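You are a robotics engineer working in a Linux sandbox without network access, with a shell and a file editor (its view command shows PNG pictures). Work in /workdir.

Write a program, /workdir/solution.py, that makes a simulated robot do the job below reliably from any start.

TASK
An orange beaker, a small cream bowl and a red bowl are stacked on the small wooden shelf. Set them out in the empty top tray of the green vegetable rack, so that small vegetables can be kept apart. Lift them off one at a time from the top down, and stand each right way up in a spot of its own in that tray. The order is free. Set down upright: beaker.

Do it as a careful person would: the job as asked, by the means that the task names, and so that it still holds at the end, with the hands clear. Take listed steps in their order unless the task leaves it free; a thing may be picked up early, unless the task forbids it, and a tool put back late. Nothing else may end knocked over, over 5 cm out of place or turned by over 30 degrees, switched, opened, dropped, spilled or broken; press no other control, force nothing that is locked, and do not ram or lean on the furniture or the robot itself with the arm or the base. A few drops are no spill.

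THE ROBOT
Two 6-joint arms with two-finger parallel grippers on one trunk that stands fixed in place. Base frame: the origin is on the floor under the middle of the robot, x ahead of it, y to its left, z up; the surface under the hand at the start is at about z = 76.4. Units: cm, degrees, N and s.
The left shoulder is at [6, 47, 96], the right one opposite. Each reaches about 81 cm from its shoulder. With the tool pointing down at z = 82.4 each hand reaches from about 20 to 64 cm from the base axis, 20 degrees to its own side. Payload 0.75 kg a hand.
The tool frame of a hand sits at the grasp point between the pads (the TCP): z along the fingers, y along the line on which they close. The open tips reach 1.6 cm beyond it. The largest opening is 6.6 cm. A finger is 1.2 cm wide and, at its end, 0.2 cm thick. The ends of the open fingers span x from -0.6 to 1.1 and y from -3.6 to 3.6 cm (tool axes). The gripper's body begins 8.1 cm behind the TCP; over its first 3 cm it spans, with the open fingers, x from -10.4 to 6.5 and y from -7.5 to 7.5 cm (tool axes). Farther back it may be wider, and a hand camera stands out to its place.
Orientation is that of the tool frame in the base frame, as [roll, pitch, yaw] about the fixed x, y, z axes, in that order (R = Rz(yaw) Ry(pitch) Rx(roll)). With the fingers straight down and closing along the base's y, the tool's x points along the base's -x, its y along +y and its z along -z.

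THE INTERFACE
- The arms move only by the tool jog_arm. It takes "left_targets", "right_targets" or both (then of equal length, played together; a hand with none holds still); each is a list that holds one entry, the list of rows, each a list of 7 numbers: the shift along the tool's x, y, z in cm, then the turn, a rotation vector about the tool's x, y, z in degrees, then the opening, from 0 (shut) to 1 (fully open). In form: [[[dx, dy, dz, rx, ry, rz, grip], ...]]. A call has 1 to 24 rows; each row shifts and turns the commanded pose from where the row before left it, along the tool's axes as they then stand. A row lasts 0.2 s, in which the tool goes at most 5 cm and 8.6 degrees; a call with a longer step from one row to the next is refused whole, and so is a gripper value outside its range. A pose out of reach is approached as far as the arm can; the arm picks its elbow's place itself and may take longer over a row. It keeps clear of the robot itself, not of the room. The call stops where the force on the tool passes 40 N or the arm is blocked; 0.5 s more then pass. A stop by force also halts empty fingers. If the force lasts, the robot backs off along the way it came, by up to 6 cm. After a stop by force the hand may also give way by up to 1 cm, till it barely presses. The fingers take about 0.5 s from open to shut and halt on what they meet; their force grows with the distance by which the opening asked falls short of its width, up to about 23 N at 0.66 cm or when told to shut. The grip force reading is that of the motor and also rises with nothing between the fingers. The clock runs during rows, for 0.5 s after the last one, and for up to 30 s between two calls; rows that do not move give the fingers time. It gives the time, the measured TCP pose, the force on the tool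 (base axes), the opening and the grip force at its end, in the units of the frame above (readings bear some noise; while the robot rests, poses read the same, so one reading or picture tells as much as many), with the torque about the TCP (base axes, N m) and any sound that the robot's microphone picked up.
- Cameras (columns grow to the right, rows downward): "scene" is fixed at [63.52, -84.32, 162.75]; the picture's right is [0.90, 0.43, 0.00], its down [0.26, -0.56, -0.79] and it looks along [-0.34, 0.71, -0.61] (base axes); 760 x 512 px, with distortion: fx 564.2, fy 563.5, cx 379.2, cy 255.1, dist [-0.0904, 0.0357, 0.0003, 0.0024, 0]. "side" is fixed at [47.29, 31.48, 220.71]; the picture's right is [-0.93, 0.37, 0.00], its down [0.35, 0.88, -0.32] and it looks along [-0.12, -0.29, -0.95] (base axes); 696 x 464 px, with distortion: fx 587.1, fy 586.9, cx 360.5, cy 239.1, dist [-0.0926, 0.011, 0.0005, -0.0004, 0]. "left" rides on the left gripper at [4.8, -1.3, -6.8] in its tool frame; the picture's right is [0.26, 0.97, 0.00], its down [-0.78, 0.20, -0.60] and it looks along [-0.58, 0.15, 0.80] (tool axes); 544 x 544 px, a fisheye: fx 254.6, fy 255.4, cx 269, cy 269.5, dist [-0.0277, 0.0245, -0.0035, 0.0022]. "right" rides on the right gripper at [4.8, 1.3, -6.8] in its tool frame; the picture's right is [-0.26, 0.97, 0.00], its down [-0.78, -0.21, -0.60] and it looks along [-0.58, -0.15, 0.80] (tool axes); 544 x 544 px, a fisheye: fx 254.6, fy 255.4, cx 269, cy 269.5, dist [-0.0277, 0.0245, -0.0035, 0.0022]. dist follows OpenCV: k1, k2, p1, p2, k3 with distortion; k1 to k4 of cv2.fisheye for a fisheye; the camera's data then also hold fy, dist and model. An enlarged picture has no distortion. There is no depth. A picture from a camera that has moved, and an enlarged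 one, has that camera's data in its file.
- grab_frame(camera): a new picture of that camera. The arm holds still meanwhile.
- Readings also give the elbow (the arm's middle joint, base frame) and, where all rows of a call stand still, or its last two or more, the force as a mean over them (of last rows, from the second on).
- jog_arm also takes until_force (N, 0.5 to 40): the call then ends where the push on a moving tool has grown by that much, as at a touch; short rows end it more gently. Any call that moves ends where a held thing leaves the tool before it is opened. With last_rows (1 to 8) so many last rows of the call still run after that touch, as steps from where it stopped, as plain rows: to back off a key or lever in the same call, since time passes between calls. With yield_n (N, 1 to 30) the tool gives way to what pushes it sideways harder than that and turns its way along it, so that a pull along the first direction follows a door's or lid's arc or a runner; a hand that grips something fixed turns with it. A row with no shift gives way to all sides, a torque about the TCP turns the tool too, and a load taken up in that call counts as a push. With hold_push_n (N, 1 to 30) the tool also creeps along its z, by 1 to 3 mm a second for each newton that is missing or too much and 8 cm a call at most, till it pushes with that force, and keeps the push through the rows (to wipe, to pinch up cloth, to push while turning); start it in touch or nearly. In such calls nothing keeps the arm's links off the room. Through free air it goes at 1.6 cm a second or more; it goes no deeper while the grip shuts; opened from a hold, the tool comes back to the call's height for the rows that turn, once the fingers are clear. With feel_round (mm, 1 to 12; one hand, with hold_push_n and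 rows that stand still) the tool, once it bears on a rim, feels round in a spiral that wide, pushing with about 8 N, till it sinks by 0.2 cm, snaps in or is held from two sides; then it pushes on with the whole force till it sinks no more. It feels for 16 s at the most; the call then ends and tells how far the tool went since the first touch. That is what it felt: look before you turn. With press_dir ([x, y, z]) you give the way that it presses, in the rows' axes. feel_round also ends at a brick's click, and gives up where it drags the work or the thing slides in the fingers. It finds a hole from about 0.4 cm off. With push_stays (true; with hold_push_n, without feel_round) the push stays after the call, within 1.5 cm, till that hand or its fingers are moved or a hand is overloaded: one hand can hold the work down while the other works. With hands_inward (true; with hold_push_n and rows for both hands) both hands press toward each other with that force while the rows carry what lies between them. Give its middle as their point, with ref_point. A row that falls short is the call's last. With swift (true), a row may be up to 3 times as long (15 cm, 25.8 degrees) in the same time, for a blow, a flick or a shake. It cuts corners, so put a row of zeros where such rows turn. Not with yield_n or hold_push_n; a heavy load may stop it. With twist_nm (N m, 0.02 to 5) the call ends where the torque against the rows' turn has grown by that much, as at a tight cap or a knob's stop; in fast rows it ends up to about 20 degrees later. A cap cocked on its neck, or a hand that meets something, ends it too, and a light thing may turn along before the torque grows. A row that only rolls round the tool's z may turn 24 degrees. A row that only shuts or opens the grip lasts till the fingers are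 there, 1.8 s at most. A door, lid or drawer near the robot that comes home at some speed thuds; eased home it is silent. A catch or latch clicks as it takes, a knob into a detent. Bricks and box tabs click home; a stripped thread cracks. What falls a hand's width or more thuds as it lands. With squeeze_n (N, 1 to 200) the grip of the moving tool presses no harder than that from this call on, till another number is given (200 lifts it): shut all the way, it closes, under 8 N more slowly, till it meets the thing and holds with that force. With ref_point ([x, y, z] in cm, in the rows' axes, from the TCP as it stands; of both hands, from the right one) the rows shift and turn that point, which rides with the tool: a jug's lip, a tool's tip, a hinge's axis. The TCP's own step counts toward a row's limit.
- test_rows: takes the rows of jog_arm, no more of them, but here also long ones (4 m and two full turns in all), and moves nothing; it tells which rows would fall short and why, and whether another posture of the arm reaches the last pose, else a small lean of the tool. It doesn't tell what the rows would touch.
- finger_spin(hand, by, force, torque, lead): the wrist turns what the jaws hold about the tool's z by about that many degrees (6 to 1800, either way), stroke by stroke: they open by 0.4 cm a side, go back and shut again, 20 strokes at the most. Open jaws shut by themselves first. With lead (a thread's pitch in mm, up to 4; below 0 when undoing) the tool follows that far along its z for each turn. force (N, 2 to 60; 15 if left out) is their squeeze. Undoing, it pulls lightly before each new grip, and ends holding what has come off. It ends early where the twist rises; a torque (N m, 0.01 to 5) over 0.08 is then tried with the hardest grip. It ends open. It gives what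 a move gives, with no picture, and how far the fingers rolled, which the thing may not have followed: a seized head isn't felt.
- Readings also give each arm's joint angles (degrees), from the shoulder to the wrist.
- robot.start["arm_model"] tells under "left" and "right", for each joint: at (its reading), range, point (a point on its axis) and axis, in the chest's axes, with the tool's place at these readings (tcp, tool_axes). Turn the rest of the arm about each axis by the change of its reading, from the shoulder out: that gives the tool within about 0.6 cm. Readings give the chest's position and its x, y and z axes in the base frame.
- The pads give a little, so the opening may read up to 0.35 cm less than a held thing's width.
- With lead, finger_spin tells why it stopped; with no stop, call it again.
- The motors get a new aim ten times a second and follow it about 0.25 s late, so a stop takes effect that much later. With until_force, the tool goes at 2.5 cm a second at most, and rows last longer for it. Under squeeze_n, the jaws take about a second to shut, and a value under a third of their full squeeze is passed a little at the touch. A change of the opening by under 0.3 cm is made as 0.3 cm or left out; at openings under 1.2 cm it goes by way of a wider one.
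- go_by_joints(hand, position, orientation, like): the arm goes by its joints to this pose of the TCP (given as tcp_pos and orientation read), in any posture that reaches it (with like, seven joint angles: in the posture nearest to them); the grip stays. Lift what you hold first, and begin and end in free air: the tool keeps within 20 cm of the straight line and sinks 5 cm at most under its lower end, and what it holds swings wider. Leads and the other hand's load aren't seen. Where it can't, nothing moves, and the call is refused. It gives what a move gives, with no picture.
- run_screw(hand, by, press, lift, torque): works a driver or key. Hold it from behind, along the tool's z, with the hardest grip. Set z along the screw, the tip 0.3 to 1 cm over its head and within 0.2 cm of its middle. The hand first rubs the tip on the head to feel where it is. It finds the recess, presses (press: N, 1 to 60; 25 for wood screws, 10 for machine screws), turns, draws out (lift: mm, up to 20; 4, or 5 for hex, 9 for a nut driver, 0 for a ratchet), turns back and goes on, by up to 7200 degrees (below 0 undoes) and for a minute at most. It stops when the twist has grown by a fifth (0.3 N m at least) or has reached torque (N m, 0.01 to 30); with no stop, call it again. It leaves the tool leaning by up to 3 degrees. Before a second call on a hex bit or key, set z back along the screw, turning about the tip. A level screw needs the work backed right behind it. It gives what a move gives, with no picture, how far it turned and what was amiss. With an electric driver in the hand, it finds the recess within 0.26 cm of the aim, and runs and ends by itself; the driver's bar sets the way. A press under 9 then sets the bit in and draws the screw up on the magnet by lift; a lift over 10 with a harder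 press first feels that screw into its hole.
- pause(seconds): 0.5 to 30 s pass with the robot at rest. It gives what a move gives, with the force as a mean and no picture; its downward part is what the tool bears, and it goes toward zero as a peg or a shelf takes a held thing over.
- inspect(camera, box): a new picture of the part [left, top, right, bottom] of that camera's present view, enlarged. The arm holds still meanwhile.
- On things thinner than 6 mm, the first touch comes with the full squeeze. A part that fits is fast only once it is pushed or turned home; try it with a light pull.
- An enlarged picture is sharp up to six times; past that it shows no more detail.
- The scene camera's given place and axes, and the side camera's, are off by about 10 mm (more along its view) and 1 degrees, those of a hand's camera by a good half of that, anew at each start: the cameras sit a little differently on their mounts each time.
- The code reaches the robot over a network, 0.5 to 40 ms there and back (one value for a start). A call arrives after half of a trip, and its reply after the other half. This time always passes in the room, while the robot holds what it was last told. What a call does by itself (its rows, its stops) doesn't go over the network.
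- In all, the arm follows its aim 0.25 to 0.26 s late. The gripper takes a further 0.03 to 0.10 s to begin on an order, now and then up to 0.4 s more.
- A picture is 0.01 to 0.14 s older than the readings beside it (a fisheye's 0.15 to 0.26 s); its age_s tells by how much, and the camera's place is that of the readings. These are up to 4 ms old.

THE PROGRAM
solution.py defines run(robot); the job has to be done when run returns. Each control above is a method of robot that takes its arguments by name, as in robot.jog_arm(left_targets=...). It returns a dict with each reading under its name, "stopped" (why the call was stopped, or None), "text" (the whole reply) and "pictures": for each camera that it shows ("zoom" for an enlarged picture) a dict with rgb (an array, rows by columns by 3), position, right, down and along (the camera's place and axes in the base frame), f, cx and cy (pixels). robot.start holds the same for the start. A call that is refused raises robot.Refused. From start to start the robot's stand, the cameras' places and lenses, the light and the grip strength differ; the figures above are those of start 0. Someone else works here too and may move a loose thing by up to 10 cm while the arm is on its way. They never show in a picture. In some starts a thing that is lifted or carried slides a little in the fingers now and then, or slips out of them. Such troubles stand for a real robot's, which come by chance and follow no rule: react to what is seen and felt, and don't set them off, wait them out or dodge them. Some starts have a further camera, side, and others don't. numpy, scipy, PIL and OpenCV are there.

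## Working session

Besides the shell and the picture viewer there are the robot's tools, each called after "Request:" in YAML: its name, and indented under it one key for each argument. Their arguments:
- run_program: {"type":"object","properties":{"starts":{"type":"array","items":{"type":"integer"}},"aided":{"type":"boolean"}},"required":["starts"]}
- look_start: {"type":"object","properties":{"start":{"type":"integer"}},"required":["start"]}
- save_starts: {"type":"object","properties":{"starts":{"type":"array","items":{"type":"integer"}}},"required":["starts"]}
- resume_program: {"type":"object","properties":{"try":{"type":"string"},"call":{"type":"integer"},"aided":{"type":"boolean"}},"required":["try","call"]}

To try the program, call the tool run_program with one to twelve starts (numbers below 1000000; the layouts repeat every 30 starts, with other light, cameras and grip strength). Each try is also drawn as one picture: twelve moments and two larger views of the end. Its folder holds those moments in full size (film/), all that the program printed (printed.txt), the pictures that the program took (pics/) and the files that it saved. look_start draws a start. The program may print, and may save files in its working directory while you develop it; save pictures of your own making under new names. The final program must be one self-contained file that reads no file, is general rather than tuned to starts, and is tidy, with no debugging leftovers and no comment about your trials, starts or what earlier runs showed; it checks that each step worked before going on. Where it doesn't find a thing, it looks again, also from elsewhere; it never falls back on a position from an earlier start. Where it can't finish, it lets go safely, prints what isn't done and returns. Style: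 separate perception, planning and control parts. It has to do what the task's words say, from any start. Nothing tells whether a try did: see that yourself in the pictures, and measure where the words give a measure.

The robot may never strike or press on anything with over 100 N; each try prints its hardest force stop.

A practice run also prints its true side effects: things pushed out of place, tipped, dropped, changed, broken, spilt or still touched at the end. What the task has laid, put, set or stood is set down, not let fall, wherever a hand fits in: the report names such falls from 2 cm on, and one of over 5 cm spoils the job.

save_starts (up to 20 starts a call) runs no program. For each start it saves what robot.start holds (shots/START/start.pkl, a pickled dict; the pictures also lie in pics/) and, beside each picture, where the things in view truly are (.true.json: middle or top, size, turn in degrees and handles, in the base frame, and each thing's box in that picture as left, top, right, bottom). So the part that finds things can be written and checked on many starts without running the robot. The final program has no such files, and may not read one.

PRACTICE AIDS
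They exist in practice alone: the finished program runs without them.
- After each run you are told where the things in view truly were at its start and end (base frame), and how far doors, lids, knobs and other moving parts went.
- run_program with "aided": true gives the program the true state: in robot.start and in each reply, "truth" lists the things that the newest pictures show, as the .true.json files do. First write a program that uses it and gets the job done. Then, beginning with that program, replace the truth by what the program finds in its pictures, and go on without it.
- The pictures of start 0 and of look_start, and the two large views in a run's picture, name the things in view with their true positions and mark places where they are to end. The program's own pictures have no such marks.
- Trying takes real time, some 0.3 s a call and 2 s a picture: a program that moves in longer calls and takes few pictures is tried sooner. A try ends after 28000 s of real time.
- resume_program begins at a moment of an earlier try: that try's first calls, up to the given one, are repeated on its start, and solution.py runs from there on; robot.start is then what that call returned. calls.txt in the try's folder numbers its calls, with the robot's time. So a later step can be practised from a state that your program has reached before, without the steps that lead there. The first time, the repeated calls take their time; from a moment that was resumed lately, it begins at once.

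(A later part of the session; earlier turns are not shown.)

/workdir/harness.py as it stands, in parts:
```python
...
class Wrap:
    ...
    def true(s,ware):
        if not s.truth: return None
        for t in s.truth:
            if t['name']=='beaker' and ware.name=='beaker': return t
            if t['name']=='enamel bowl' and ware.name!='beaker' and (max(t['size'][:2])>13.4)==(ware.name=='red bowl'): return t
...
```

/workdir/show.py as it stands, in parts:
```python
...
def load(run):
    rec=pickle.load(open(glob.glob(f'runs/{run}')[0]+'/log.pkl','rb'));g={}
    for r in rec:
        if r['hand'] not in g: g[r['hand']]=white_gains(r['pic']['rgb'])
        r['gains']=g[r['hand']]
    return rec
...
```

```bash
cd /workdir && ls shots | tr '\n' ' ' && python3 -c "
import pickle,glob,os
import numpy as np
for d in sorted(glob.glob('shots/*'),key=lambda s:int(os.path.basename(s))):
    s=pickle.load(open(d+'/start.pkl','rb'))
    print(os.path.basename(d), np.round(s['left_tcp_pos'],0), np.round(s['left_orientation'],0), np.round(s['right_tcp_pos'],0), np.round(s['right_orientation'],0), list(s['pictures'].keys()))
"; cat shots/1002/pics/000_scene.true.json | head -80
```

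```text
0 1 10 1002 11 12 13 14 15 16 17 18 19 2 20 21 22 23 24 25 26 27 28 29 3 30 31 32 33 34 35 36 37 38 39 4 5 6 7 8 9 0 [ 28.   7. 113.] [180.  -0. 180.] [ 28. -22. 113.] [-179.   -0. -180.] ['scene', 'right', 'left', 'side']
1 [ 27.  11. 113.] [179.  -0. 180.] [ 27. -12. 113.] [-179.   -0.  180.] ['scene', 'right', 'left', 'side']
2 [ 28.   9. 113.] [179.  -0. 180.] [ 26. -13. 113.] [-180.   -0.  180.] ['scene', 'right', 'left', 'side']
3 [ 30.  47. 116.] [ 180.   -0. -180.] [ 32. -27. 113.] [-180.   -0. -180.] ['scene', 'right', 'left', 'side']
4 [ 27.   9. 113.] [ 179.   -0. -180.] [ 27. -11. 113.] [-179.   -0.  180.] ['scene', 'right', 'left', 'side']
5 [ 27.  11. 113.] [ 179.   -0. -180.] [ 30. -18. 116.] [-180.   -0. -180.] ['scene', 'right', 'left', 'side']
6 [ 30.  47. 116.] [-180.   -0.  180.] [ 31. -18. 113.] [-180.   -0. -180.] ['scene', 'right', 'left', 'side']
7 [ 25.  14. 116.] [179.  -0. 180.] [ 27. -10. 113.] [-179.   -0. -180.] ['scene', 'right', 'left', 'side']
8 [ 28.   7. 113.] [179.  -0. 180.] [ 31. -17. 113.] [-180.   -0.  180.] ['scene', 'right', 'left', 'side']
9 [ 30.  47. 116.] [180.  -0. 180.] [ 28. -22. 113.] [-180.   -0.  180.] ['scene', 'right', 'left', 'side']
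10 [ 27.  11. 113.] [179.  -0. 180.] [ 28.  -9. 113.] [-179.   -0. -180.] ['scene', 'right', 'left', 'side']
11 [ 28.   8. 113.] [ 179.   -0. -180.] [ 29. -20. 113.] [-180.   -0. -180.] ['scene', 'right', 'left', 'side']
12 [ 28.   6. 113.] [180.  -0. 180.] [ 30. -19. 113.] [-180.   -0. -180.] ['scene', 'right', 'left', 'side']
13 [ 26.  12. 113.] [180.  -0. 180.] [ 27. -10. 116.] [-179.   -0. -180.] ['scene', 'right', 'left', 'side']
14 [ 28.   6. 113.] [179.  -0. 180.] [ 31. -18. 113.] [-180.   -0. -180.] ['scene', 'right', 'left', 'side']
15 [ 30.  47. 116.] [180.  -0. 180.] [ 29. -21. 113.] [-180.   -0.  180.] ['scene', 'right', 'left', 'side']
16 [ 27.  10. 113.] [180.  -0. 180.] [ 28.  -8. 113.] [-179.   -0. -180.] ['scene', 'right', 'left', 'side']
17 [ 28.   6. 113.] [180.  -0. 180.] [ 31. -17. 113.] [-180.   -0. -180.] ['scene', 'right', 'left', 'side']
18 [ 30.  47. 116.] [180.  -0. 180.] [ 27. -23. 116.] [-180.   -0. -180.] ['scene', 'right', 'left', 'side']
19 [ 26.  14. 113.] [ 180.   -0. -180.] [ 26. -12. 113.] [-179.   -0.  180.] ['scene', 'right', 'left', 'side']
20 [ 28.   6. 113.] [179.  -0. 180.] [ 30. -19. 113.] [-180.   -0.  180.] ['scene', 'right', 'left', 'side']
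21 [ 27.  10. 113.] [180.  -0. 180.] [ 26. -13. 113.] [-179.   -0.  180.] ['scene', 'right', 'left', 'side']
22 [ 28.   8. 113.] [179.  -0. 180.] [ 30. -19. 113.] [-180.   -0. -180.] ['scene', 'right', 'left', 'side']
23 [ 26.  13. 113.] [180.  -0. 180.] [ 28.  -9. 113.] [-179.   -0. -180.] ['scene', 'right', 'left', 'side']
24 [ 28.   6. 113.] [179.  -0. 180.] [ 26. -12. 113.] [-180.   -0. -180.] ['scene', 'right', 'left', 'side']
25 [ 27.  10. 113.] [179.  -0. 180.] [ 26. -12. 113.] [-180.   -0. -180.] ['scene', 'right', 'left', 'side']
26 [ 28.   6. 113.] [179.  -0. 180.] [ 31. -17. 113.] [-180.   -0. -180.] ['scene', 'right', 'left', 'side']
27 [ 28.   7. 113.] [179.  -0. 180.] [ 26. -12. 113.] [-179.   -0.  180.] ['scene', 'right', 'left', 'side']
28 [ 28.   7. 113.] [ 179.   -0. -180.] [ 26. -13. 113.] [-180.   -0.  180.] ['scene', 'right', 'left', 'side']
29 [ 27.  11. 113.] [180.  -0. 180.] [ 26. -13. 113.] [-180.   -0. -180.] ['scene', 'right', 'left', 'side']
30 [ 30.  47. 116.] [ 180.   -0. -180.] [ 32. -27. 113.] [-180.   -0.  180.] ['scene', 'right', 'left', 'side']
31 [ 26.  13. 113.] [ 179.   -0. -180.] [ 27. -10. 113.] [-179.   -0. -180.] ['scene', 'right', 'left', 'side']
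32 [ 28.   7. 113.] [179.  -0. 180.] [ 30. -18. 113.] [-180.   -0. -180.] ['scene', 'right', 'left', 'side']
33 [ 30.  47. 116.] [ 180.   -0. -180.] [ 27. -22. 117.] [-180.   -0.  180.] ['scene', 'right', 'left', 'side']
34 [ 26.  12. 113.] [180.  -0. 180.] [ 26. -13. 113.] [-179.   -0. -180.] ['scene', 'right', 'left', 'side']
35 [ 27.  10. 113.] [ 179.   -0. -180.] [ 31. -18. 113.] [-180.   -0. -180.] ['scene', 'right', 'left', 'side']
36 [ 30.  47. 116.] [-180.   -0.  180.] [ 31. -28. 113.] [-180.   -0. -180.] ['scene', 'right', 'left', 'side']
37 [ 26.  13. 113.] [179.  -0. 180.] [ 27. -10. 115.] [-180.   -0. -180.] ['scene', 'right', 'left', 'side']
38 [ 27.  11. 113.] [179.  -0. 180.] [ 30. -19. 113.] [-180.   -0. -180.] ['scene', 'right', 'left', 'side']
39 [ 28.   6. 113.] [179.  -0. 180.] [ 32. -27. 113.] [-180.   -0. -180.] ['scene', 'right', 'left', 'side']
1002 [ 40.  47. 113.] [-180.   -0.  180.] [ 31. -18. 113.] [-180.   -0. -180.] ['scene', 'right', 'left', 'side']
{"time_s": 0.0, "things": [{"name": "beaker", "centre": [39.0, 13.0, 92.9], "size": [7.4, 7.2, 10.0], "yaw": -90.0, "tilt": 0, "foot_top_z": [87.9, 97.9], "box": [306, 264, 351, 326]}, {"name": "top vegetable tray", "top": [42.0, -31.0, 76.4], "size": [52.0, 26.0], "yaw": -90.0}, {"name": "enamel bowl", "centre": [39.0, 13.0, 90.0], "size": [12.0, 11.7, 5.6], "yaw": -90.0, "tilt": 0, "foot_top_z": [87.2, 92.8], "box": [296, 276, 365, 334]}, {"name": "enamel bowl", "centre": [39.0, 13.0, 89.5], "size": [15.0, 14.6, 6.1], "yaw": -90.0, "tilt": 0, "foot_top_z": [86.5, 92.6], "box": [288, 267, 373, 341]}, {"name": "rechargeable lantern", "centre": [42.0, 36.0, 111.8], "size": [8.2, 8.2, 19.9], "yaw": -90.0, "tilt": 0, "foot_top_z": [101.9, 121.8], "box": [226, 293, 280, 415]}, {"name": "orange lantern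 button", "centre": [37.6, 36.0, 104.9], "handles": [[37.3, 36.0, 104.9]], "moves": "slides", "axis": [1.0, 0.0, 0.0], "now": -0.0, "shut_open": [0.0, 0.3]}, {"name": "battery charge switch", "centre": [31.8, 51.0, 93.0], "handles": [[31.3, 51.0, 92.7]], "moves": "turns", "axis": [0.0, 1.0, 0.0], "pivot": [33.0, 51.0, 93.5], "now": -0.0, "shut_open": [0.0, 50.0]}, {"name": "backup power switch", "centre": [31.8, 57.0, 93.0], "handles": [[31.3, 57.0, 92.7]], "moves": "turns", "axis": [0.0, 1.0, 0.0], "pivot": [33.0, 57.0, 93.5], "now": -0.0, "shut_open": [0.0, 50.0]}, {"name": "meter key clear", "centre": [53.6, 29.5, 125.4], "handles": [[53.3, 29.5, 125.4]], "moves": "slides", "axis": [1.0, 0.0, 0.0], "now": -0.0, "shut_open": [0.0, 0.3], "box": [155, 217, 172, 244]}, {"name": "geyser thermostat", "centre": [53.9, 70.0, 108.5], "handles": [[53.2, 70.0, 108.5]], "moves": "turns", "axis": [1.0, 0.0, 0.0], "pivot": [55.0, 70.0, 108.5], "now": 70.0, "shut_open": [0.0, 140.0]}, {"name": "meter key seven", "centre": [53.6, 29.5, 129.1], "handles": [[53.3, 29.5, 129.1]], "moves": "slides", "axis": [1.0, 0.0, 0.0], "now": -0.0, "shut_open": [0.0, 0.3], "box": [146, 195, 164, 223]}, {"name": "meter key zero", "centre": [53.6, 26.0, 125.4], "handles": [[53.3, 26.0, 125.4]], "moves": "slides", "axis": [1.0, 0.0, 0.0], "now": -0.0, "shut_open": [0.0, 0.3], "box": [168, 197, 183, 223]}, {"name": "laundry breaker", "centre": [51.2, 52.2, 139.5], "handles": [[50.7, 52.2, 139.8]], "moves": "turns", "axis": [0.0, 1.0, 0.0], "pivot": [52.4, 52.2, 139.0], "now": 50.0, "shut_open": [0.0, 50.0], "box": [10, 320, 40, 339]}, {"name": "meter key eight", "centre": [53.6, 26.0, 129.1], "handles": [[53.3, 26.0, 129.1]], "moves": "slides", "axis": [1.0, 0.0, 0.0], "now": -0.0, "shut_open": [0.0, 0.3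], "box": [159, 174, 175, 202]}, {"name": "meter key four", "centre": [53.6, 29.5, 132.8], "handles": [[53.3, 29.5, 132.8]], "moves": "slides", "axis": [1.0, 0.0, 0.0], "now": -0.0, "shut_open": [0.0, 0.3], "box": [136, 170, 155, 200]}, {"name": "meter key enter", "centre": [53.6, 22.5, 125.4], "handles": [[53.3, 22.5, 125.4]], "moves": "slides", "axis": [1.0, 0.0, 0.0], "now": -0.0, "shut_open": [0.0, 0.3], "box": [178, 177, 193, 203]}]}
```

```bash
cd /workdir && cat src/00_head.py src/30_control.py
```

```text
"""Unstack a beaker and two bowls from a shelf and stand them apart in the top tray of a rack.

Perception fits the tray's outline and the vessels' rims to the pictures of the hand cameras. Planning picks a hand,
a pinch on the wall, a free spot and a route. Control moves the arms. The job ties these together and checks each
step. Where one hand can't bring a vessel to its spot, it stands it in the tray and the other moves it on.

Lengths are in cm and positions in the robot's base frame unless a name says otherwise.
"""
from copy import copy
from dataclasses import dataclass, replace
from itertools import product

import cv2
import numpy as np
from scipy.spatial.transform import Rotation

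UP = np.array([0.0, 0.0, 1.0])
HANDS = ("left", "right")


# ======================================================================================
# What is known beforehand: the make of the things and of the robot
# ======================================================================================

@dataclass(frozen=True)
class Ware:
    """A round, open vessel. Colour features are weights on R, G and B."""
    name: str
    radius: float        # to the middle of the rim's band
    half_band: float     # half the width of that band
    height: float
    stack_height: float  # of its rim over the shelf, as it stands in the stack
    foot_radius: float
    flare: float         # degrees between the wall under the rim and the axis
    bite: float          # how far under the rim the fingertips hold it
    inner_edge: tuple    # the feature that rises from the inside to the rim
    outer_edge: tuple    # the feature that rises from the outside to the rim


BEAKER = Ware("beaker", 3.52, 0.08, 10.0, 11.4, 2.85, 4.0, 2.6, (2.2, 0, 0), (3.0, -1.6, -0.7))
CREAM = Ware("cream bowl", 5.83, 0.11, 5.6, 6.2, 3.2, 12.0, 2.2, (4.5, 3.5, -7.6), (2.4, 0.6, -1.6))
RED = Ware("red bowl", 7.25, 0.11, 6.1, 6.1, 4.0, 12.0, 2.5, (1.5, -2.5, -0.5), (2.5, -2.5, 0))
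TOP_DOWN = (BEAKER, CREAM, RED)

TRAY_HALF = np.array([27.2, 14.2])   # half the length and width of the walls' top
TRAY_WALL = 6.6                      # height of the walls over the tray's floor
TRAY_SIDE = 1.2                      # how much farther in their foot lies
TRAY_POST = 11.0                     # height of the corner posts over it
WORK_HEIGHT = 76.4                   # rough height of the surface in front of the robot

SHOULDERS = {"left": np.array([6.0, 47.0, 96.0]), "right": np.array([6.0, -47.0, 96.0])}
UPPER_ARM, FOREARM, WRIST_TO_TCP = (5.95, 30.0), 30.0, 19.98
JOINT_RANGES = np.array([[-170, 170], [-100, 66], [30, 170], [-168, 168], [12, 122], [-168, 168]])
JOINT_PLAY = np.array([0.1, 0.9, 0.35, 0.1, 0.2, 0.05])    # degrees by which friction holds each joint back
ROBOT_PLATE = (20.0, 85.0)           # the front and the top of the plate that the arms stand on

CAMERA_PLACES = {"left": (4.8, -1.3, -6.8), "right": (4.8, 1.3, -6.8)}    # in the tool's axes
WARE_SIDE = {"left": 1, "right": -1}    # the side, along the tool's y, toward which the hand's camera looks
TIP_Z = 1.63                         # the fingertips, in the tool's axes
TIP_X = (-0.05, 0.92)
TIP_THICKNESS = 0.23
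EDGE_SLOPES = (-0.36, 0.20)          # widening of a finger along x, per cm back from its tip
PAD_SLOPE, BACK_SLOPE = 0.10, 0.44   # the same for its inner and outer face, along y
LIP = 0.13                           # how far a pinched rim's band lies outward of the pads' middle


# ======================================================================================
# Settings
# ======================================================================================

FULL_GAP = 6.6                       # openings of the fingers: fully open,
PINCH_GAP = 2.2                      # to go over a rim,
TIGHT_GAP = 1.35                     # to go in between two nested bowls,
EMPTY_GAP = 0.12                     # and below which nothing is held
LEAST_BITE = 1.2                     # a ware held less far under its rim is taken anew
LOOK_RISE = 7.0                      # from how far over a grip the hand has its close look
FREE_RISE = 3.0                      # how high a ware is held over what it is taken from or put on
UPRIGHT = 12.0                       # degrees of seen tilt up to which a ware counts as upright
HOMES = (-19.0, -4.5, 15.0)          # spots from the tray's middle toward the shelf, in the order of TOP_DOWN
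ROUNDS = 16                          # how often the job may look round and go on

# Parts of the shelf that are left to other things. Each begins so far beyond the stack, seen from the rack,
# reaches so far in front of it, and rises so high.
KEEP_OUT = ((9.5, 10.0, 18.0), (15.0, 7.0, 37.0))


# ======================================================================================
# Geometry
# ======================================================================================

def unit(v):
    v = np.asarray(v, float)
    return v / np.linalg.norm(v, axis=-1, keepdims=True)


def ramp(x, low, high):
    """0 up to low, 1 from high on, linear between."""
    return np.clip((x - low) / (high - low), 0.0, 1.0)


def turn(vector):
    """Matrix of a rotation vector in radians."""
    return Rotation.from_rotvec(vector).as_matrix()


def turn_vector(matrix):
    return Rotation.from_matrix(matrix).as_rotvec()


def turn_between(a, b):
    """The least rotation that takes direction a to direction b."""
    axis = np.cross(a, b)
    size = np.linalg.norm(axis)
    return np.eye(3) if size < 1e-9 else turn(axis / size * np.arctan2(size, a @ b))


def angle_between(a, b):
    return float(np.degrees(np.arccos(np.clip(unit(a) @ unit(b), -1.0, 1.0))))


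def heading(degrees):
    """The horizontal direction at an angle from the x axis; bearing is its inverse."""
    return np.array([np.cos(np.radians(degrees)), np.sin(np.radians(degrees)), 0.0])


def bearing(v):
    return float(np.degrees(np.arctan2(v[1], v[0])))


def wrapped(degrees):
    return (degrees + 180.0) % 360.0 - 180.0


def flat(v):
    return np.array([v[0], v[1], 0.0])


def spokes(normal, count):
    """Unit vectors all round a normal; (..., 3) gives (..., count, 3)."""
    normal = np.asarray(normal, float)
    helper = np.where(np.abs(normal[..., 1:2]) < 0.9, [0.0, 1.0, 0.0], [0.0, 0.0, 1.0])
    u = unit(np.cross(helper, normal))
    v = np.cross(normal, u)
    angles = np.linspace(0, 2 * np.pi, count, endpoint=False)[:, None]
    return np.cos(angles) * u[..., None, :] + np.sin(angles) * v[..., None, :]


@dataclass(frozen=True)
class Pose:
    """A position and a rotation matrix."""
    pos: np.ndarray
    rot: np.ndarray

    def apply(self, points):
        return np.asarray(points, float) @ self.rot.T + self.pos

    def local(self, points):
        return (np.asarray(points, float) - self.pos) @ self.rot

    def __matmul__(self, other):
        return Pose(self.apply(other.pos), self.rot @ other.rot)

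    def inverse(self):
        return Pose(-self.rot.T @ self.pos, self.rot.T)

    def shifted(self, by):
        return Pose(self.pos + by, self.rot)

    def turned(self, matrix, about=None):
        """Turned in the base's axes about a point (its own origin if none is given)."""
        about = self.pos if about is None else about
        return Pose(about + matrix @ (self.pos - about), matrix @ self.rot)

    def toward(self, other, part):
        swing = turn_vector(self.rot.T @ other.rot)
        return Pose(self.pos + part * (other.pos - self.pos), self.rot @ turn(part * swing))

    def distance(self, other):
        """(cm, degrees) to another pose."""
        return (float(np.linalg.norm(other.pos - self.pos)),
                float(np.degrees(np.linalg.norm(turn_vector(self.rot.T @ other.rot)))))


NO_MOTION = Pose(np.zeros(3), np.eye(3))


def axes_from(z, y):
    """The rotation with a given z axis whose y axis lies nearest to a given direction."""
    z = unit(z)
    y = unit(y - z * (y @ z))
    return np.column_stack([np.cross(y, z), y, z])


@dataclass(frozen=True)
class Rim:
    """A ware's pose: the middle of its rim and its axis, which points out of the opening."""
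    ware: Ware
    centre: np.ndarray
    axis: np.ndarray
    support: float = 0.0    # share of the rim in sight that shows a rim
    extent: float = 0.0     # share of the whole rim that does

    @property
    def tilt(self):
        return angle_between(self.axis, UP)

    @property
    def middle(self):
        return self.centre - self.ware.height / 2 * self.axis

    @property
    def bottom(self):
        """The height of the ware's lowest point."""
        return float(ware_points(self)[:, 2].min())

    def steadied(self):
        """Taken as upright unless it clearly leans."""
        return self if self.tilt > UPRIGHT else replace(self, axis=UP)

    def moved(self, pose):
        return replace(self, centre=pose.apply(self.centre), axis=pose.rot @ self.axis)


def ware_points(rim):
    """Points round a ware's rim, belly and foot, in the axes in which the rim is given."""
    ware, ring = rim.ware, spokes(rim.axis, 16)
    belly = (2 * ware.radius + ware.foot_radius) / 3
    levels = ((0.0, ware.radius + ware.half_band), (0.65, belly), (1.0, ware.foot_radius))
    return np.concatenate([rim.centre - depth * ware.height * rim.axis + radius * ring for depth, radius in levels])


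@dataclass(frozen=True)
class Tray:
    """The tray's pose: origin in the middle of its floor, x along its length, z up."""
    pose: Pose

    @property
    def floor(self):
        return float(self.pose.pos[2])

    def margin(self, point):
        """How far a point lies inside the walls, seen from above."""
        return np.min(TRAY_HALF - np.abs(self.pose.local(point)[..., :2]), axis=-1)



# ======================================================================================
# Control
# ======================================================================================

class Arm:
    """One arm with its gripper and camera.

    Friction holds each joint back, so the aim leads the wanted pose by an amount that is
    learnt for each joint and for each way that it turns.
    """

    def __init__(self, robot, hand):
        self.robot, self.hand = robot, hand
        self._read(robot.start)
        self._start_afresh()
        self.opening = FULL_GAP
        self.rising = np.zeros(6, bool)
        self.nominal_mount = self.pose.inverse() @ camera_pose(robot.start["pictures"][hand])
        self.mount, self.mount_agreement = self.nominal_mount, 0.0
        self.gains = white_gains(robot.start["pictures"][hand]["rgb"])

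    def _read(self, reply):
        self.pose = Pose(np.array(reply[f"{self.hand}_tcp_pos"], float),
                         Rotation.from_euler("xyz", reply[f"{self.hand}_orientation"], degrees=True).as_matrix())
        self.gap, self.force = reply[f"{self.hand}_finger_gap"], reply[f"{self.hand}_ft_force"]

    def _start_afresh(self):
        """After a move that was stopped or fell short, the robot counts rows from where the hand is."""
        self.aim, self.lead = self.pose, np.array([-JOINT_PLAY, JOINT_PLAY])

    def _joints(self, pose):
        return joints_for(self.hand, pose.pos, pose.rot)

    def _present_lead(self):
        return np.where(self.rising, self.lead[1], self.lead[0])

    def _send(self, aims):
        """Plays aims as rows, with further rows between those that lie too far apart."""
        steps = [self.aim]
        for aim in aims:
            length, angle = steps[-1].distance(aim)
            count = int(max(length / 4.8, angle / 8.4)) + 1
            steps += [steps[-1].toward(aim, (n + 1) / count) for n in range(count)]
        changes = [before.inverse() @ after for before, after in zip(steps, steps[1:])]
        rows = [np.r_[c.pos, np.degrees(turn_vector(c.rot)), self.opening / FULL_GAP].tolist() for c in changes]
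        for first in range(0, len(rows), 24):
            reply = self.robot.jog_arm(**{f"{self.hand}_targets": [rows[first:first + 24]]})
            self._read(reply)
            self.aim = steps[min(first + 24, len(rows))]
            usual_lag = (2.5, 3.5) if "out of reach" in reply["text"] else (4.5, 6.0)
            if reply["stopped"] or np.greater(self.aim.distance(self.pose), usual_lag).any():
                self._start_afresh()
                raise Trouble(reply["stopped"] or f"the {self.hand} hand fell short of its aim")

    def follow(self, poses, free=True):
        """Goes through poses. A move that ends in free air shows how much lead the joints need."""
        start = reached = self._joints(self.pose)
        aims = []
        for pose in poses:
            joints = self._joints(pose)
            moving = np.abs(joints - reached) > 0.12
            self.rising = np.where(moving, joints > reached, self.rising)
            reached = np.where(moving, joints, reached)
            aims.append(pose_for(self.hand, joints + self._present_lead()))
        self._send(aims + aims[-1:])
        if free:
            now = self._joints(self.pose)
            change = np.clip(self._joints(self.aim) - now - self._present_lead(), -2.0, 2.0)
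            new_posture = np.abs(now - start).max() > 6
            self.lead += change * (np.array([~self.rising, self.rising]) | new_posture)
            play = np.clip(self.lead[1] - self.lead[0], 0.0, 3 * JOINT_PLAY)
            self.lead = self._present_lead() + np.array([-play * self.rising, play * ~self.rising])

    def move(self, goal, step=1.0, free=True):
        self.follow(glide(self.pose, goal, step), free)

    def shift(self, by, step=1.0):
        self.move(self.pose.shifted(by), step)

    def nudge(self, by):
        """Shifts the aim itself, whatever the hand has made of it so far."""
        self._send([self.aim.shifted(by)])

    def settle(self, point):
        """Brings the TCP onto a point close by. Small errors sideways are left to the wrist, which has least play."""
        for _ in range(4):
            error = np.abs(self.pose.local(point))
            if np.all(error < [0.25, 0.08, 0.35]):
                return
            if np.all(error < [0.6, 0.6, 0.35]):
                wrist = self.pose.apply(-WRIST_TO_TCP * UP)
                self.follow([self.pose.turned(turn_between(self.pose.pos - wrist, point - wrist), wrist)])
            else:
                self.move(Pose(point, self.pose.rot))

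    def touch_down(self, height):
        """Lowers the hand step by step till its load stands. Returns how far over an expected height the TCP is then.

        Friction, too, makes the hand fall behind its aim, so well above that height only a firm push counts.
        """
        lag, above = 0.0, self.pose.pos[2] - height
        while above > -2.5:
            before = above
            self.nudge(-0.3 * UP)
            above = self.pose.pos[2] - height
            lag = max(0.0, lag + 0.2 - (before - above))
            if (lag > 0.2 and above < 0.5) or (lag > 0.05 and self.force[2] > 9.0 + 6.0 * ramp(above, 0.0, 2.0)):
                self.nudge(0.4 * UP)
                break
        return above

    def set_gap(self, gap):
        self.opening = gap
        self._send([self.aim] * 3)

    def look(self):
        """A new view from the hand's camera."""
        picture = self.robot.grab_frame(camera=self.hand)["pictures"][self.hand]
        self.pose = camera_pose(picture) @ self.nominal_mount.inverse()
        return self.view_of(picture)

    def view_of(self, picture):
        """A picture from the present pose, with the camera's true place and the fingers marked as hiding."""
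        view = View(picture, self.gains)
        if self.gap > FULL_GAP - 0.2 and self.mount_agreement < 0.85:
            mount, agreement = fit_camera_mount(view, self.nominal_mount, self.gap)
            if agreement > self.mount_agreement:
                self.mount, self.mount_agreement = mount, agreement
        view.pose = self.pose @ self.mount
        for side in (-1, 1):
            view.hide(self.pose.apply(finger_hull(side, self.gap)))
            view.hide(self.pose.apply(finger_root(side, self.gap)))
        return view
```

Request:
save_starts:
  starts: [5000,5001,5002,5003,5004,5005,5006,5007,5008,5009,5010,5011,5012,5013,5014,5015,5016,5017,5018,5019]

```text
shots/5000: start.pkl, pics/000_scene.true.json, pics/000_right.true.json, pics/000_left.true.json, pics/000_side.true.json
shots/5001: start.pkl, pics/000_scene.true.json, pics/000_right.true.json, pics/000_left.true.json, pics/000_side.true.json
shots/5002: start.pkl, pics/000_scene.true.json, pics/000_right.true.json, pics/000_left.true.json, pics/000_side.true.json
shots/5003: start.pkl, pics/000_scene.true.json, pics/000_right.true.json, pics/000_left.true.json, pics/000_side.true.json
shots/5004: start.pkl, pics/000_scene.true.json, pics/000_right.true.json, pics/000_left.true.json, pics/000_side.true.json
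shots/5005: start.pkl, pics/000_scene.true.json, pics/000_right.true.json, pics/000_left.true.json, pics/000_side.true.json
shots/5006: start.pkl, pics/000_scene.true.json, pics/000_right.true.json, pics/000_left.true.json, pics/000_side.true.json
shots/5007: start.pkl, pics/000_scene.true.json, pics/000_right.true.json, pics/000_left.true.json, pics/000_side.true.json
shots/5008: start.pkl, pics/000_scene.true.json, pics/000_right.true.json, pics/000_left.true.json, pics/000_side.true.json
shots/5009: start.pkl, pics/000_scene.true.json, pics/000_right.true.json, pics/000_left.true.json, pics/000_side.true.json
shots/5010: start.pkl, pics/000_scene.true.json, pics/000_right.true.json, pics/000_left.true.json, pics/000_side.true.json
shots/5011: start.pkl, pics/000_scene.true.json, pics/000_right.true.json, pics/000_left.true.json, pics/000_side.true.json
shots/5012: start.pkl, pics/000_scene.true.json, pics/000_right.true.json, pics/000_left.true.json, pics/000_side.true.json
shots/5013: start.pkl, pics/000_scene.true.json, pics/000_right.true.json, pics/000_left.true.json, pics/000_side.true.json
shots/5014: start.pkl, pics/000_scene.true.json, pics/000_right.true.json, pics/000_left.true.json, pics/000_side.true.json
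shots/5015: start.pkl, pics/000_scene.true.json, pics/000_right.true.json, pics/000_left.true.json, pics/000_side.true.json
shots/5016: start.pkl, pics/000_scene.true.json, pics/000_right.true.json, pics/000_left.true.json, pics/000_side.true.json
shots/5017: start.pkl, pics/000_scene.true.json, pics/000_right.true.json, pics/000_left.true.json, pics/000_side.true.json
shots/5018: start.pkl, pics/000_scene.true.json, pics/000_right.true.json, pics/000_left.true.json, pics/000_side.true.json
shots/5019: start.pkl, pics/000_scene.true.json, pics/000_right.true.json, pics/000_left.true.json, pics/000_side.true.json
```

Request:
save_starts:
  starts: [5020,5021,5022,5023,5024,5025,5026,5027,5028,5029,5030,5031,5032,5033,5034,5035,5036,5037,5038,5039]

```text
shots/5020: start.pkl, pics/000_scene.true.json, pics/000_right.true.json, pics/000_left.true.json, pics/000_side.true.json
shots/5021: start.pkl, pics/000_scene.true.json, pics/000_right.true.json, pics/000_left.true.json, pics/000_side.true.json
shots/5022: start.pkl, pics/000_scene.true.json, pics/000_right.true.json, pics/000_left.true.json, pics/000_side.true.json
shots/5023: start.pkl, pics/000_scene.true.json, pics/000_right.true.json, pics/000_left.true.json, pics/000_side.true.json
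shots/5024: start.pkl, pics/000_scene.true.json, pics/000_right.true.json, pics/000_left.true.json, pics/000_side.true.json
shots/5025: start.pkl, pics/000_scene.true.json, pics/000_right.true.json, pics/000_left.true.json, pics/000_side.true.json
shots/5026: start.pkl, pics/000_scene.true.json, pics/000_right.true.json, pics/000_left.true.json, pics/000_side.true.json
shots/5027: start.pkl, pics/000_scene.true.json, pics/000_right.true.json, pics/000_left.true.json, pics/000_side.true.json
shots/5028: start.pkl, pics/000_scene.true.json, pics/000_right.true.json, pics/000_left.true.json, pics/000_side.true.json
shots/5029: start.pkl, pics/000_scene.true.json, pics/000_right.true.json, pics/000_left.true.json, pics/000_side.true.json
shots/5030: start.pkl, pics/000_scene.true.json, pics/000_right.true.json, pics/000_left.true.json, pics/000_side.true.json
shots/5031: start.pkl, pics/000_scene.true.json, pics/000_right.true.json, pics/000_left.true.json, pics/000_side.true.json
shots/5032: start.pkl, pics/000_scene.true.json, pics/000_right.true.json, pics/000_left.true.json, pics/000_side.true.json
shots/5033: start.pkl, pics/000_scene.true.json, pics/000_right.true.json, pics/000_left.true.json, pics/000_side.true.json
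shots/5034: start.pkl, pics/000_scene.true.json, pics/000_right.true.json, pics/000_left.true.json, pics/000_side.true.json
shots/5035: start.pkl, pics/000_scene.true.json, pics/000_right.true.json, pics/000_left.true.json, pics/000_side.true.json
shots/5036: start.pkl, pics/000_scene.true.json, pics/000_right.true.json, pics/000_left.true.json, pics/000_side.true.json
shots/5037: start.pkl, pics/000_scene.true.json, pics/000_right.true.json, pics/000_left.true.json, pics/000_side.true.json
shots/5038: start.pkl, pics/000_scene.true.json, pics/000_right.true.json, pics/000_left.true.json, pics/000_side.true.json
shots/5039: start.pkl, pics/000_scene.true.json, pics/000_right.true.json, pics/000_left.true.json, pics/000_side.true.json
```

Request:
save_starts:
  starts: [5040,5041,5042,5043,5044,5045,5046,5047,5048,5049,5050,5051,5052,5053,5054,5055,5056,5057,5058,5059]

```text
shots/5040: start.pkl, pics/000_scene.true.json, pics/000_right.true.json, pics/000_left.true.json, pics/000_side.true.json
shots/5041: start.pkl, pics/000_scene.true.json, pics/000_right.true.json, pics/000_left.true.json, pics/000_side.true.json
shots/5042: start.pkl, pics/000_scene.true.json, pics/000_right.true.json, pics/000_left.true.json, pics/000_side.true.json
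shots/5043: start.pkl, pics/000_scene.true.json, pics/000_right.true.json, pics/000_left.true.json, pics/000_side.true.json
shots/5044: start.pkl, pics/000_scene.true.json, pics/000_right.true.json, pics/000_left.true.json, pics/000_side.true.json
shots/5045: start.pkl, pics/000_scene.true.json, pics/000_right.true.json, pics/000_left.true.json, pics/000_side.true.json
shots/5046: start.pkl, pics/000_scene.true.json, pics/000_right.true.json, pics/000_left.true.json, pics/000_side.true.json
shots/5047: start.pkl, pics/000_scene.true.json, pics/000_right.true.json, pics/000_left.true.json, pics/000_side.true.json
shots/5048: start.pkl, pics/000_scene.true.json, pics/000_right.true.json, pics/000_left.true.json, pics/000_side.true.json
shots/5049: start.pkl, pics/000_scene.true.json, pics/000_right.true.json, pics/000_left.true.json, pics/000_side.true.json
shots/5050: start.pkl, pics/000_scene.true.json, pics/000_right.true.json, pics/000_left.true.json, pics/000_side.true.json
shots/5051: start.pkl, pics/000_scene.true.json, pics/000_right.true.json, pics/000_left.true.json, pics/000_side.true.json
shots/5052: start.pkl, pics/000_scene.true.json, pics/000_right.true.json, pics/000_left.true.json, pics/000_side.true.json
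shots/5053: start.pkl, pics/000_scene.true.json, pics/000_right.true.json, pics/000_left.true.json, pics/000_side.true.json
shots/5054: start.pkl, pics/000_scene.true.json, pics/000_right.true.json, pics/000_left.true.json, pics/000_side.true.json
shots/5055: start.pkl, pics/000_scene.true.json, pics/000_right.true.json, pics/000_left.true.json, pics/000_side.true.json
shots/5056: start.pkl, pics/000_scene.true.json, pics/000_right.true.json, pics/000_left.true.json, pics/000_side.true.json
shots/5057: start.pkl, pics/000_scene.true.json, pics/000_right.true.json, pics/000_left.true.json, pics/000_side.true.json
shots/5058: start.pkl, pics/000_scene.true.json, pics/000_right.true.json, pics/000_left.true.json, pics/000_side.true.json
shots/5059: start.pkl, pics/000_scene.true.json, pics/000_right.true.json, pics/000_left.true.json, pics/000_side.true.json
```

Request:
save_starts:
  starts: [5060,5061,5062,5063,5064,5065,5066,5067,5068,5069,5070,5071,5072,5073,5074,5075,5076,5077,5078,5079]

```text
shots/5060: start.pkl, pics/000_scene.true.json, pics/000_right.true.json, pics/000_left.true.json, pics/000_side.true.json
shots/5061: start.pkl, pics/000_scene.true.json, pics/000_right.true.json, pics/000_left.true.json, pics/000_side.true.json
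shots/5062: start.pkl, pics/000_scene.true.json, pics/000_right.true.json, pics/000_left.true.json, pics/000_side.true.json
shots/5063: start.pkl, pics/000_scene.true.json, pics/000_right.true.json, pics/000_left.true.json, pics/000_side.true.json
shots/5064: start.pkl, pics/000_scene.true.json, pics/000_right.true.json, pics/000_left.true.json, pics/000_side.true.json
shots/5065: start.pkl, pics/000_scene.true.json, pics/000_right.true.json, pics/000_left.true.json, pics/000_side.true.json
shots/5066: start.pkl, pics/000_scene.true.json, pics/000_right.true.json, pics/000_left.true.json, pics/000_side.true.json
shots/5067: start.pkl, pics/000_scene.true.json, pics/000_right.true.json, pics/000_left.true.json, pics/000_side.true.json
shots/5068: start.pkl, pics/000_scene.true.json, pics/000_right.true.json, pics/000_left.true.json, pics/000_side.true.json
shots/5069: start.pkl, pics/000_scene.true.json, pics/000_right.true.json, pics/000_left.true.json, pics/000_side.true.json
shots/5070: start.pkl, pics/000_scene.true.json, pics/000_right.true.json, pics/000_left.true.json, pics/000_side.true.json
shots/5071: start.pkl, pics/000_scene.true.json, pics/000_right.true.json, pics/000_left.true.json, pics/000_side.true.json
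shots/5072: start.pkl, pics/000_scene.true.json, pics/000_right.true.json, pics/000_left.true.json, pics/000_side.true.json
shots/5073: start.pkl, pics/000_scene.true.json, pics/000_right.true.json, pics/000_left.true.json, pics/000_side.true.json
shots/5074: start.pkl, pics/000_scene.true.json, pics/000_right.true.json, pics/000_left.true.json, pics/000_side.true.json
shots/5075: start.pkl, pics/000_scene.true.json, pics/000_right.true.json, pics/000_left.true.json, pics/000_side.true.json
shots/5076: start.pkl, pics/000_scene.true.json, pics/000_right.true.json, pics/000_left.true.json, pics/000_side.true.json
shots/5077: start.pkl, pics/000_scene.true.json, pics/000_right.true.json, pics/000_left.true.json, pics/000_side.true.json
shots/5078: start.pkl, pics/000_scene.true.json, pics/000_right.true.json, pics/000_left.true.json, pics/000_side.true.json
shots/5079: start.pkl, pics/000_scene.true.json, pics/000_right.true.json, pics/000_left.true.json, pics/000_side.true.json
```

Request:
save_starts:
  starts: [5080,5081,5082,5083,5084,5085,5086,5087,5088,5089,5090,5091,5092,5093,5094,5095,5096,5097,5098,5099]

```text
shots/5080: start.pkl, pics/000_scene.true.json, pics/000_right.true.json, pics/000_left.true.json, pics/000_side.true.json
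shots/5081: start.pkl, pics/000_scene.true.json, pics/000_right.true.json, pics/000_left.true.json, pics/000_side.true.json
shots/5082: start.pkl, pics/000_scene.true.json, pics/000_right.true.json, pics/000_left.true.json, pics/000_side.true.json
shots/5083: start.pkl, pics/000_scene.true.json, pics/000_right.true.json, pics/000_left.true.json, pics/000_side.true.json
shots/5084: start.pkl, pics/000_scene.true.json, pics/000_right.true.json, pics/000_left.true.json, pics/000_side.true.json
shots/5085: start.pkl, pics/000_scene.true.json, pics/000_right.true.json, pics/000_left.true.json, pics/000_side.true.json
shots/5086: start.pkl, pics/000_scene.true.json, pics/000_right.true.json, pics/000_left.true.json, pics/000_side.true.json
shots/5087: start.pkl, pics/000_scene.true.json, pics/000_right.true.json, pics/000_left.true.json, pics/000_side.true.json
shots/5088: start.pkl, pics/000_scene.true.json, pics/000_right.true.json, pics/000_left.true.json, pics/000_side.true.json
shots/5089: start.pkl, pics/000_scene.true.json, pics/000_right.true.json, pics/000_left.true.json, pics/000_side.true.json
shots/5090: start.pkl, pics/000_scene.true.json, pics/000_right.true.json, pics/000_left.true.json, pics/000_side.true.json
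shots/5091: start.pkl, pics/000_scene.true.json, pics/000_right.true.json, pics/000_left.true.json, pics/000_side.true.json
shots/5092: start.pkl, pics/000_scene.true.json, pics/000_right.true.json, pics/000_left.true.json, pics/000_side.true.json
shots/5093: start.pkl, pics/000_scene.true.json, pics/000_right.true.json, pics/000_left.true.json, pics/000_side.true.json
shots/5094: start.pkl, pics/000_scene.true.json, pics/000_right.true.json, pics/000_left.true.json, pics/000_side.true.json
shots/5095: start.pkl, pics/000_scene.true.json, pics/000_right.true.json, pics/000_left.true.json, pics/000_side.true.json
shots/5096: start.pkl, pics/000_scene.true.json, pics/000_right.true.json, pics/000_left.true.json, pics/000_side.true.json
shots/5097: start.pkl, pics/000_scene.true.json, pics/000_right.true.json, pics/000_left.true.json, pics/000_side.true.json
shots/5098: start.pkl, pics/000_scene.true.json, pics/000_right.true.json, pics/000_left.true.json, pics/000_side.true.json
shots/5099: start.pkl, pics/000_scene.true.json, pics/000_right.true.json, pics/000_left.true.json, pics/000_side.true.json
```

```bash
cd /workdir && python3 -c "
import pickle,glob,os,json,collections
import numpy as np
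rows=collections.defaultdict(list)
rr=collections.defaultdict(list)
others=collections.Counter()
for d in sorted(glob.glob('shots/*'),key=lambda s:int(os.path.basename(s))):
    s=pickle.load(open(d+'/start.pkl','rb'))
    t=json.load(open(d+'/pics/000_scene.true.json'))['things']
    tray=[x for x in t if 'tray' in x['name']]
    y0=tray[0]['top'][1]+44 if tray else None
    n=int(os.path.basename(d))
    L=s['left_tcp_pos'];R=s['right_tcp_pos']
    rows[(y0,round(L[0]/3)*3,round(L[1]/4)*4,round(L[2]))].append(n)
    rr[(y0,round(R[0]/3)*3,round(R[1]/5)*5,round(R[2]/3)*3)].append(n)
    for x in t:
        if 'lantern' in x['name'] and 'button' not in x['name'] or 'beaker' in x['name']: others[(y0,x['name'],tuple(x['centre']))]+=1
for k in sorted(rows): print('L',k,len(rows[k]),rows[k][:8])
for k in sorted(rr): print('R',k,len(rr[k]),rr[k][:5])
for k in sorted(others): print(k,others[k])
"
```

```text
L (13.0, 27, 4, 113) 2 [12, 39]
L (13.0, 27, 8, 113) 13 [0, 5013, 5016, 5019, 5028, 5043, 5046, 5052]
L (13.0, 30, 4, 113) 2 [5025, 5049]
L (13.0, 30, 48, 116) 14 [3, 6, 9, 15, 18, 30, 33, 36]
L (13.0, 39, 48, 113) 2 [1002, 5022]
L (18.0, 27, 4, 113) 2 [20, 5087]
L (18.0, 27, 8, 113) 49 [2, 8, 11, 14, 17, 22, 24, 26]
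L (18.0, 27, 12, 113) 10 [5, 29, 38, 5002, 5032, 5034, 5039, 5081]
L (18.0, 30, 4, 113) 1 [5006]
L (23.0, 24, 12, 116) 1 [7]
L (23.0, 27, 8, 113) 3 [4, 25, 5041]
L (23.0, 27, 12, 113) 34 [1, 10, 13, 16, 19, 21, 23, 31]
L (23.0, 27, 12, 116) 1 [5061]
L (23.0, 30, 16, 113) 7 [5023, 5029, 5047, 5071, 5083, 5086, 5089]
R (13.0, 27, -25, 117) 1 [18]
R (13.0, 27, -20, 114) 7 [0, 9, 5010, 5019, 5025]
R (13.0, 27, -20, 117) 3 [33, 5043, 5079]
R (13.0, 30, -30, 114) 2 [36, 5055]
R (13.0, 30, -20, 114) 14 [6, 12, 15, 1002, 5022]
R (13.0, 33, -25, 114) 6 [3, 30, 39, 5013, 5016]
R (18.0, 27, -15, 114) 7 [2, 28, 29, 5006, 5021]
R (18.0, 27, -15, 117) 1 [5078]
R (18.0, 27, -10, 114) 11 [24, 27, 5002, 5012, 5037]
R (18.0, 30, -20, 114) 27 [11, 14, 20, 22, 32]
R (18.0, 30, -20, 117) 4 [5, 5009, 5042, 5092]
R (18.0, 30, -15, 114) 12 [8, 17, 26, 5036, 5038]
R (23.0, 27, -15, 114) 5 [21, 34, 5017, 5029, 5035]
R (23.0, 27, -10, 114) 39 [1, 4, 7, 10, 16]
R (23.0, 27, -10, 117) 2 [13, 5041]
(13.0, 'beaker', (39.0, 13.0, 92.9)) 33
(13.0, 'rechargeable lantern', (42.0, 36.0, 111.8)) 33
(13.0, 'rechargeable lantern', (54.5, 20.5, 96.4)) 18
(18.0, 'beaker', (39.0, 18.0, 92.9)) 62
(18.0, 'rechargeable lantern', (42.0, 41.0, 111.8)) 58
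(18.0, 'rechargeable lantern', (42.2, 40.9, 111.8)) 1
(18.0, 'rechargeable lantern', (42.3, 40.7, 111.8)) 2
(18.0, 'rechargeable lantern', (42.3, 40.8, 111.8)) 1
(18.0, 'rechargeable lantern', (54.5, 25.5, 96.4)) 62
(23.0, 'beaker', (39.0, 23.0, 92.9)) 46
(23.0, 'rechargeable lantern', (42.0, 46.0, 111.8)) 46
(23.0, 'rechargeable lantern', (54.5, 30.5, 96.4)) 46
```

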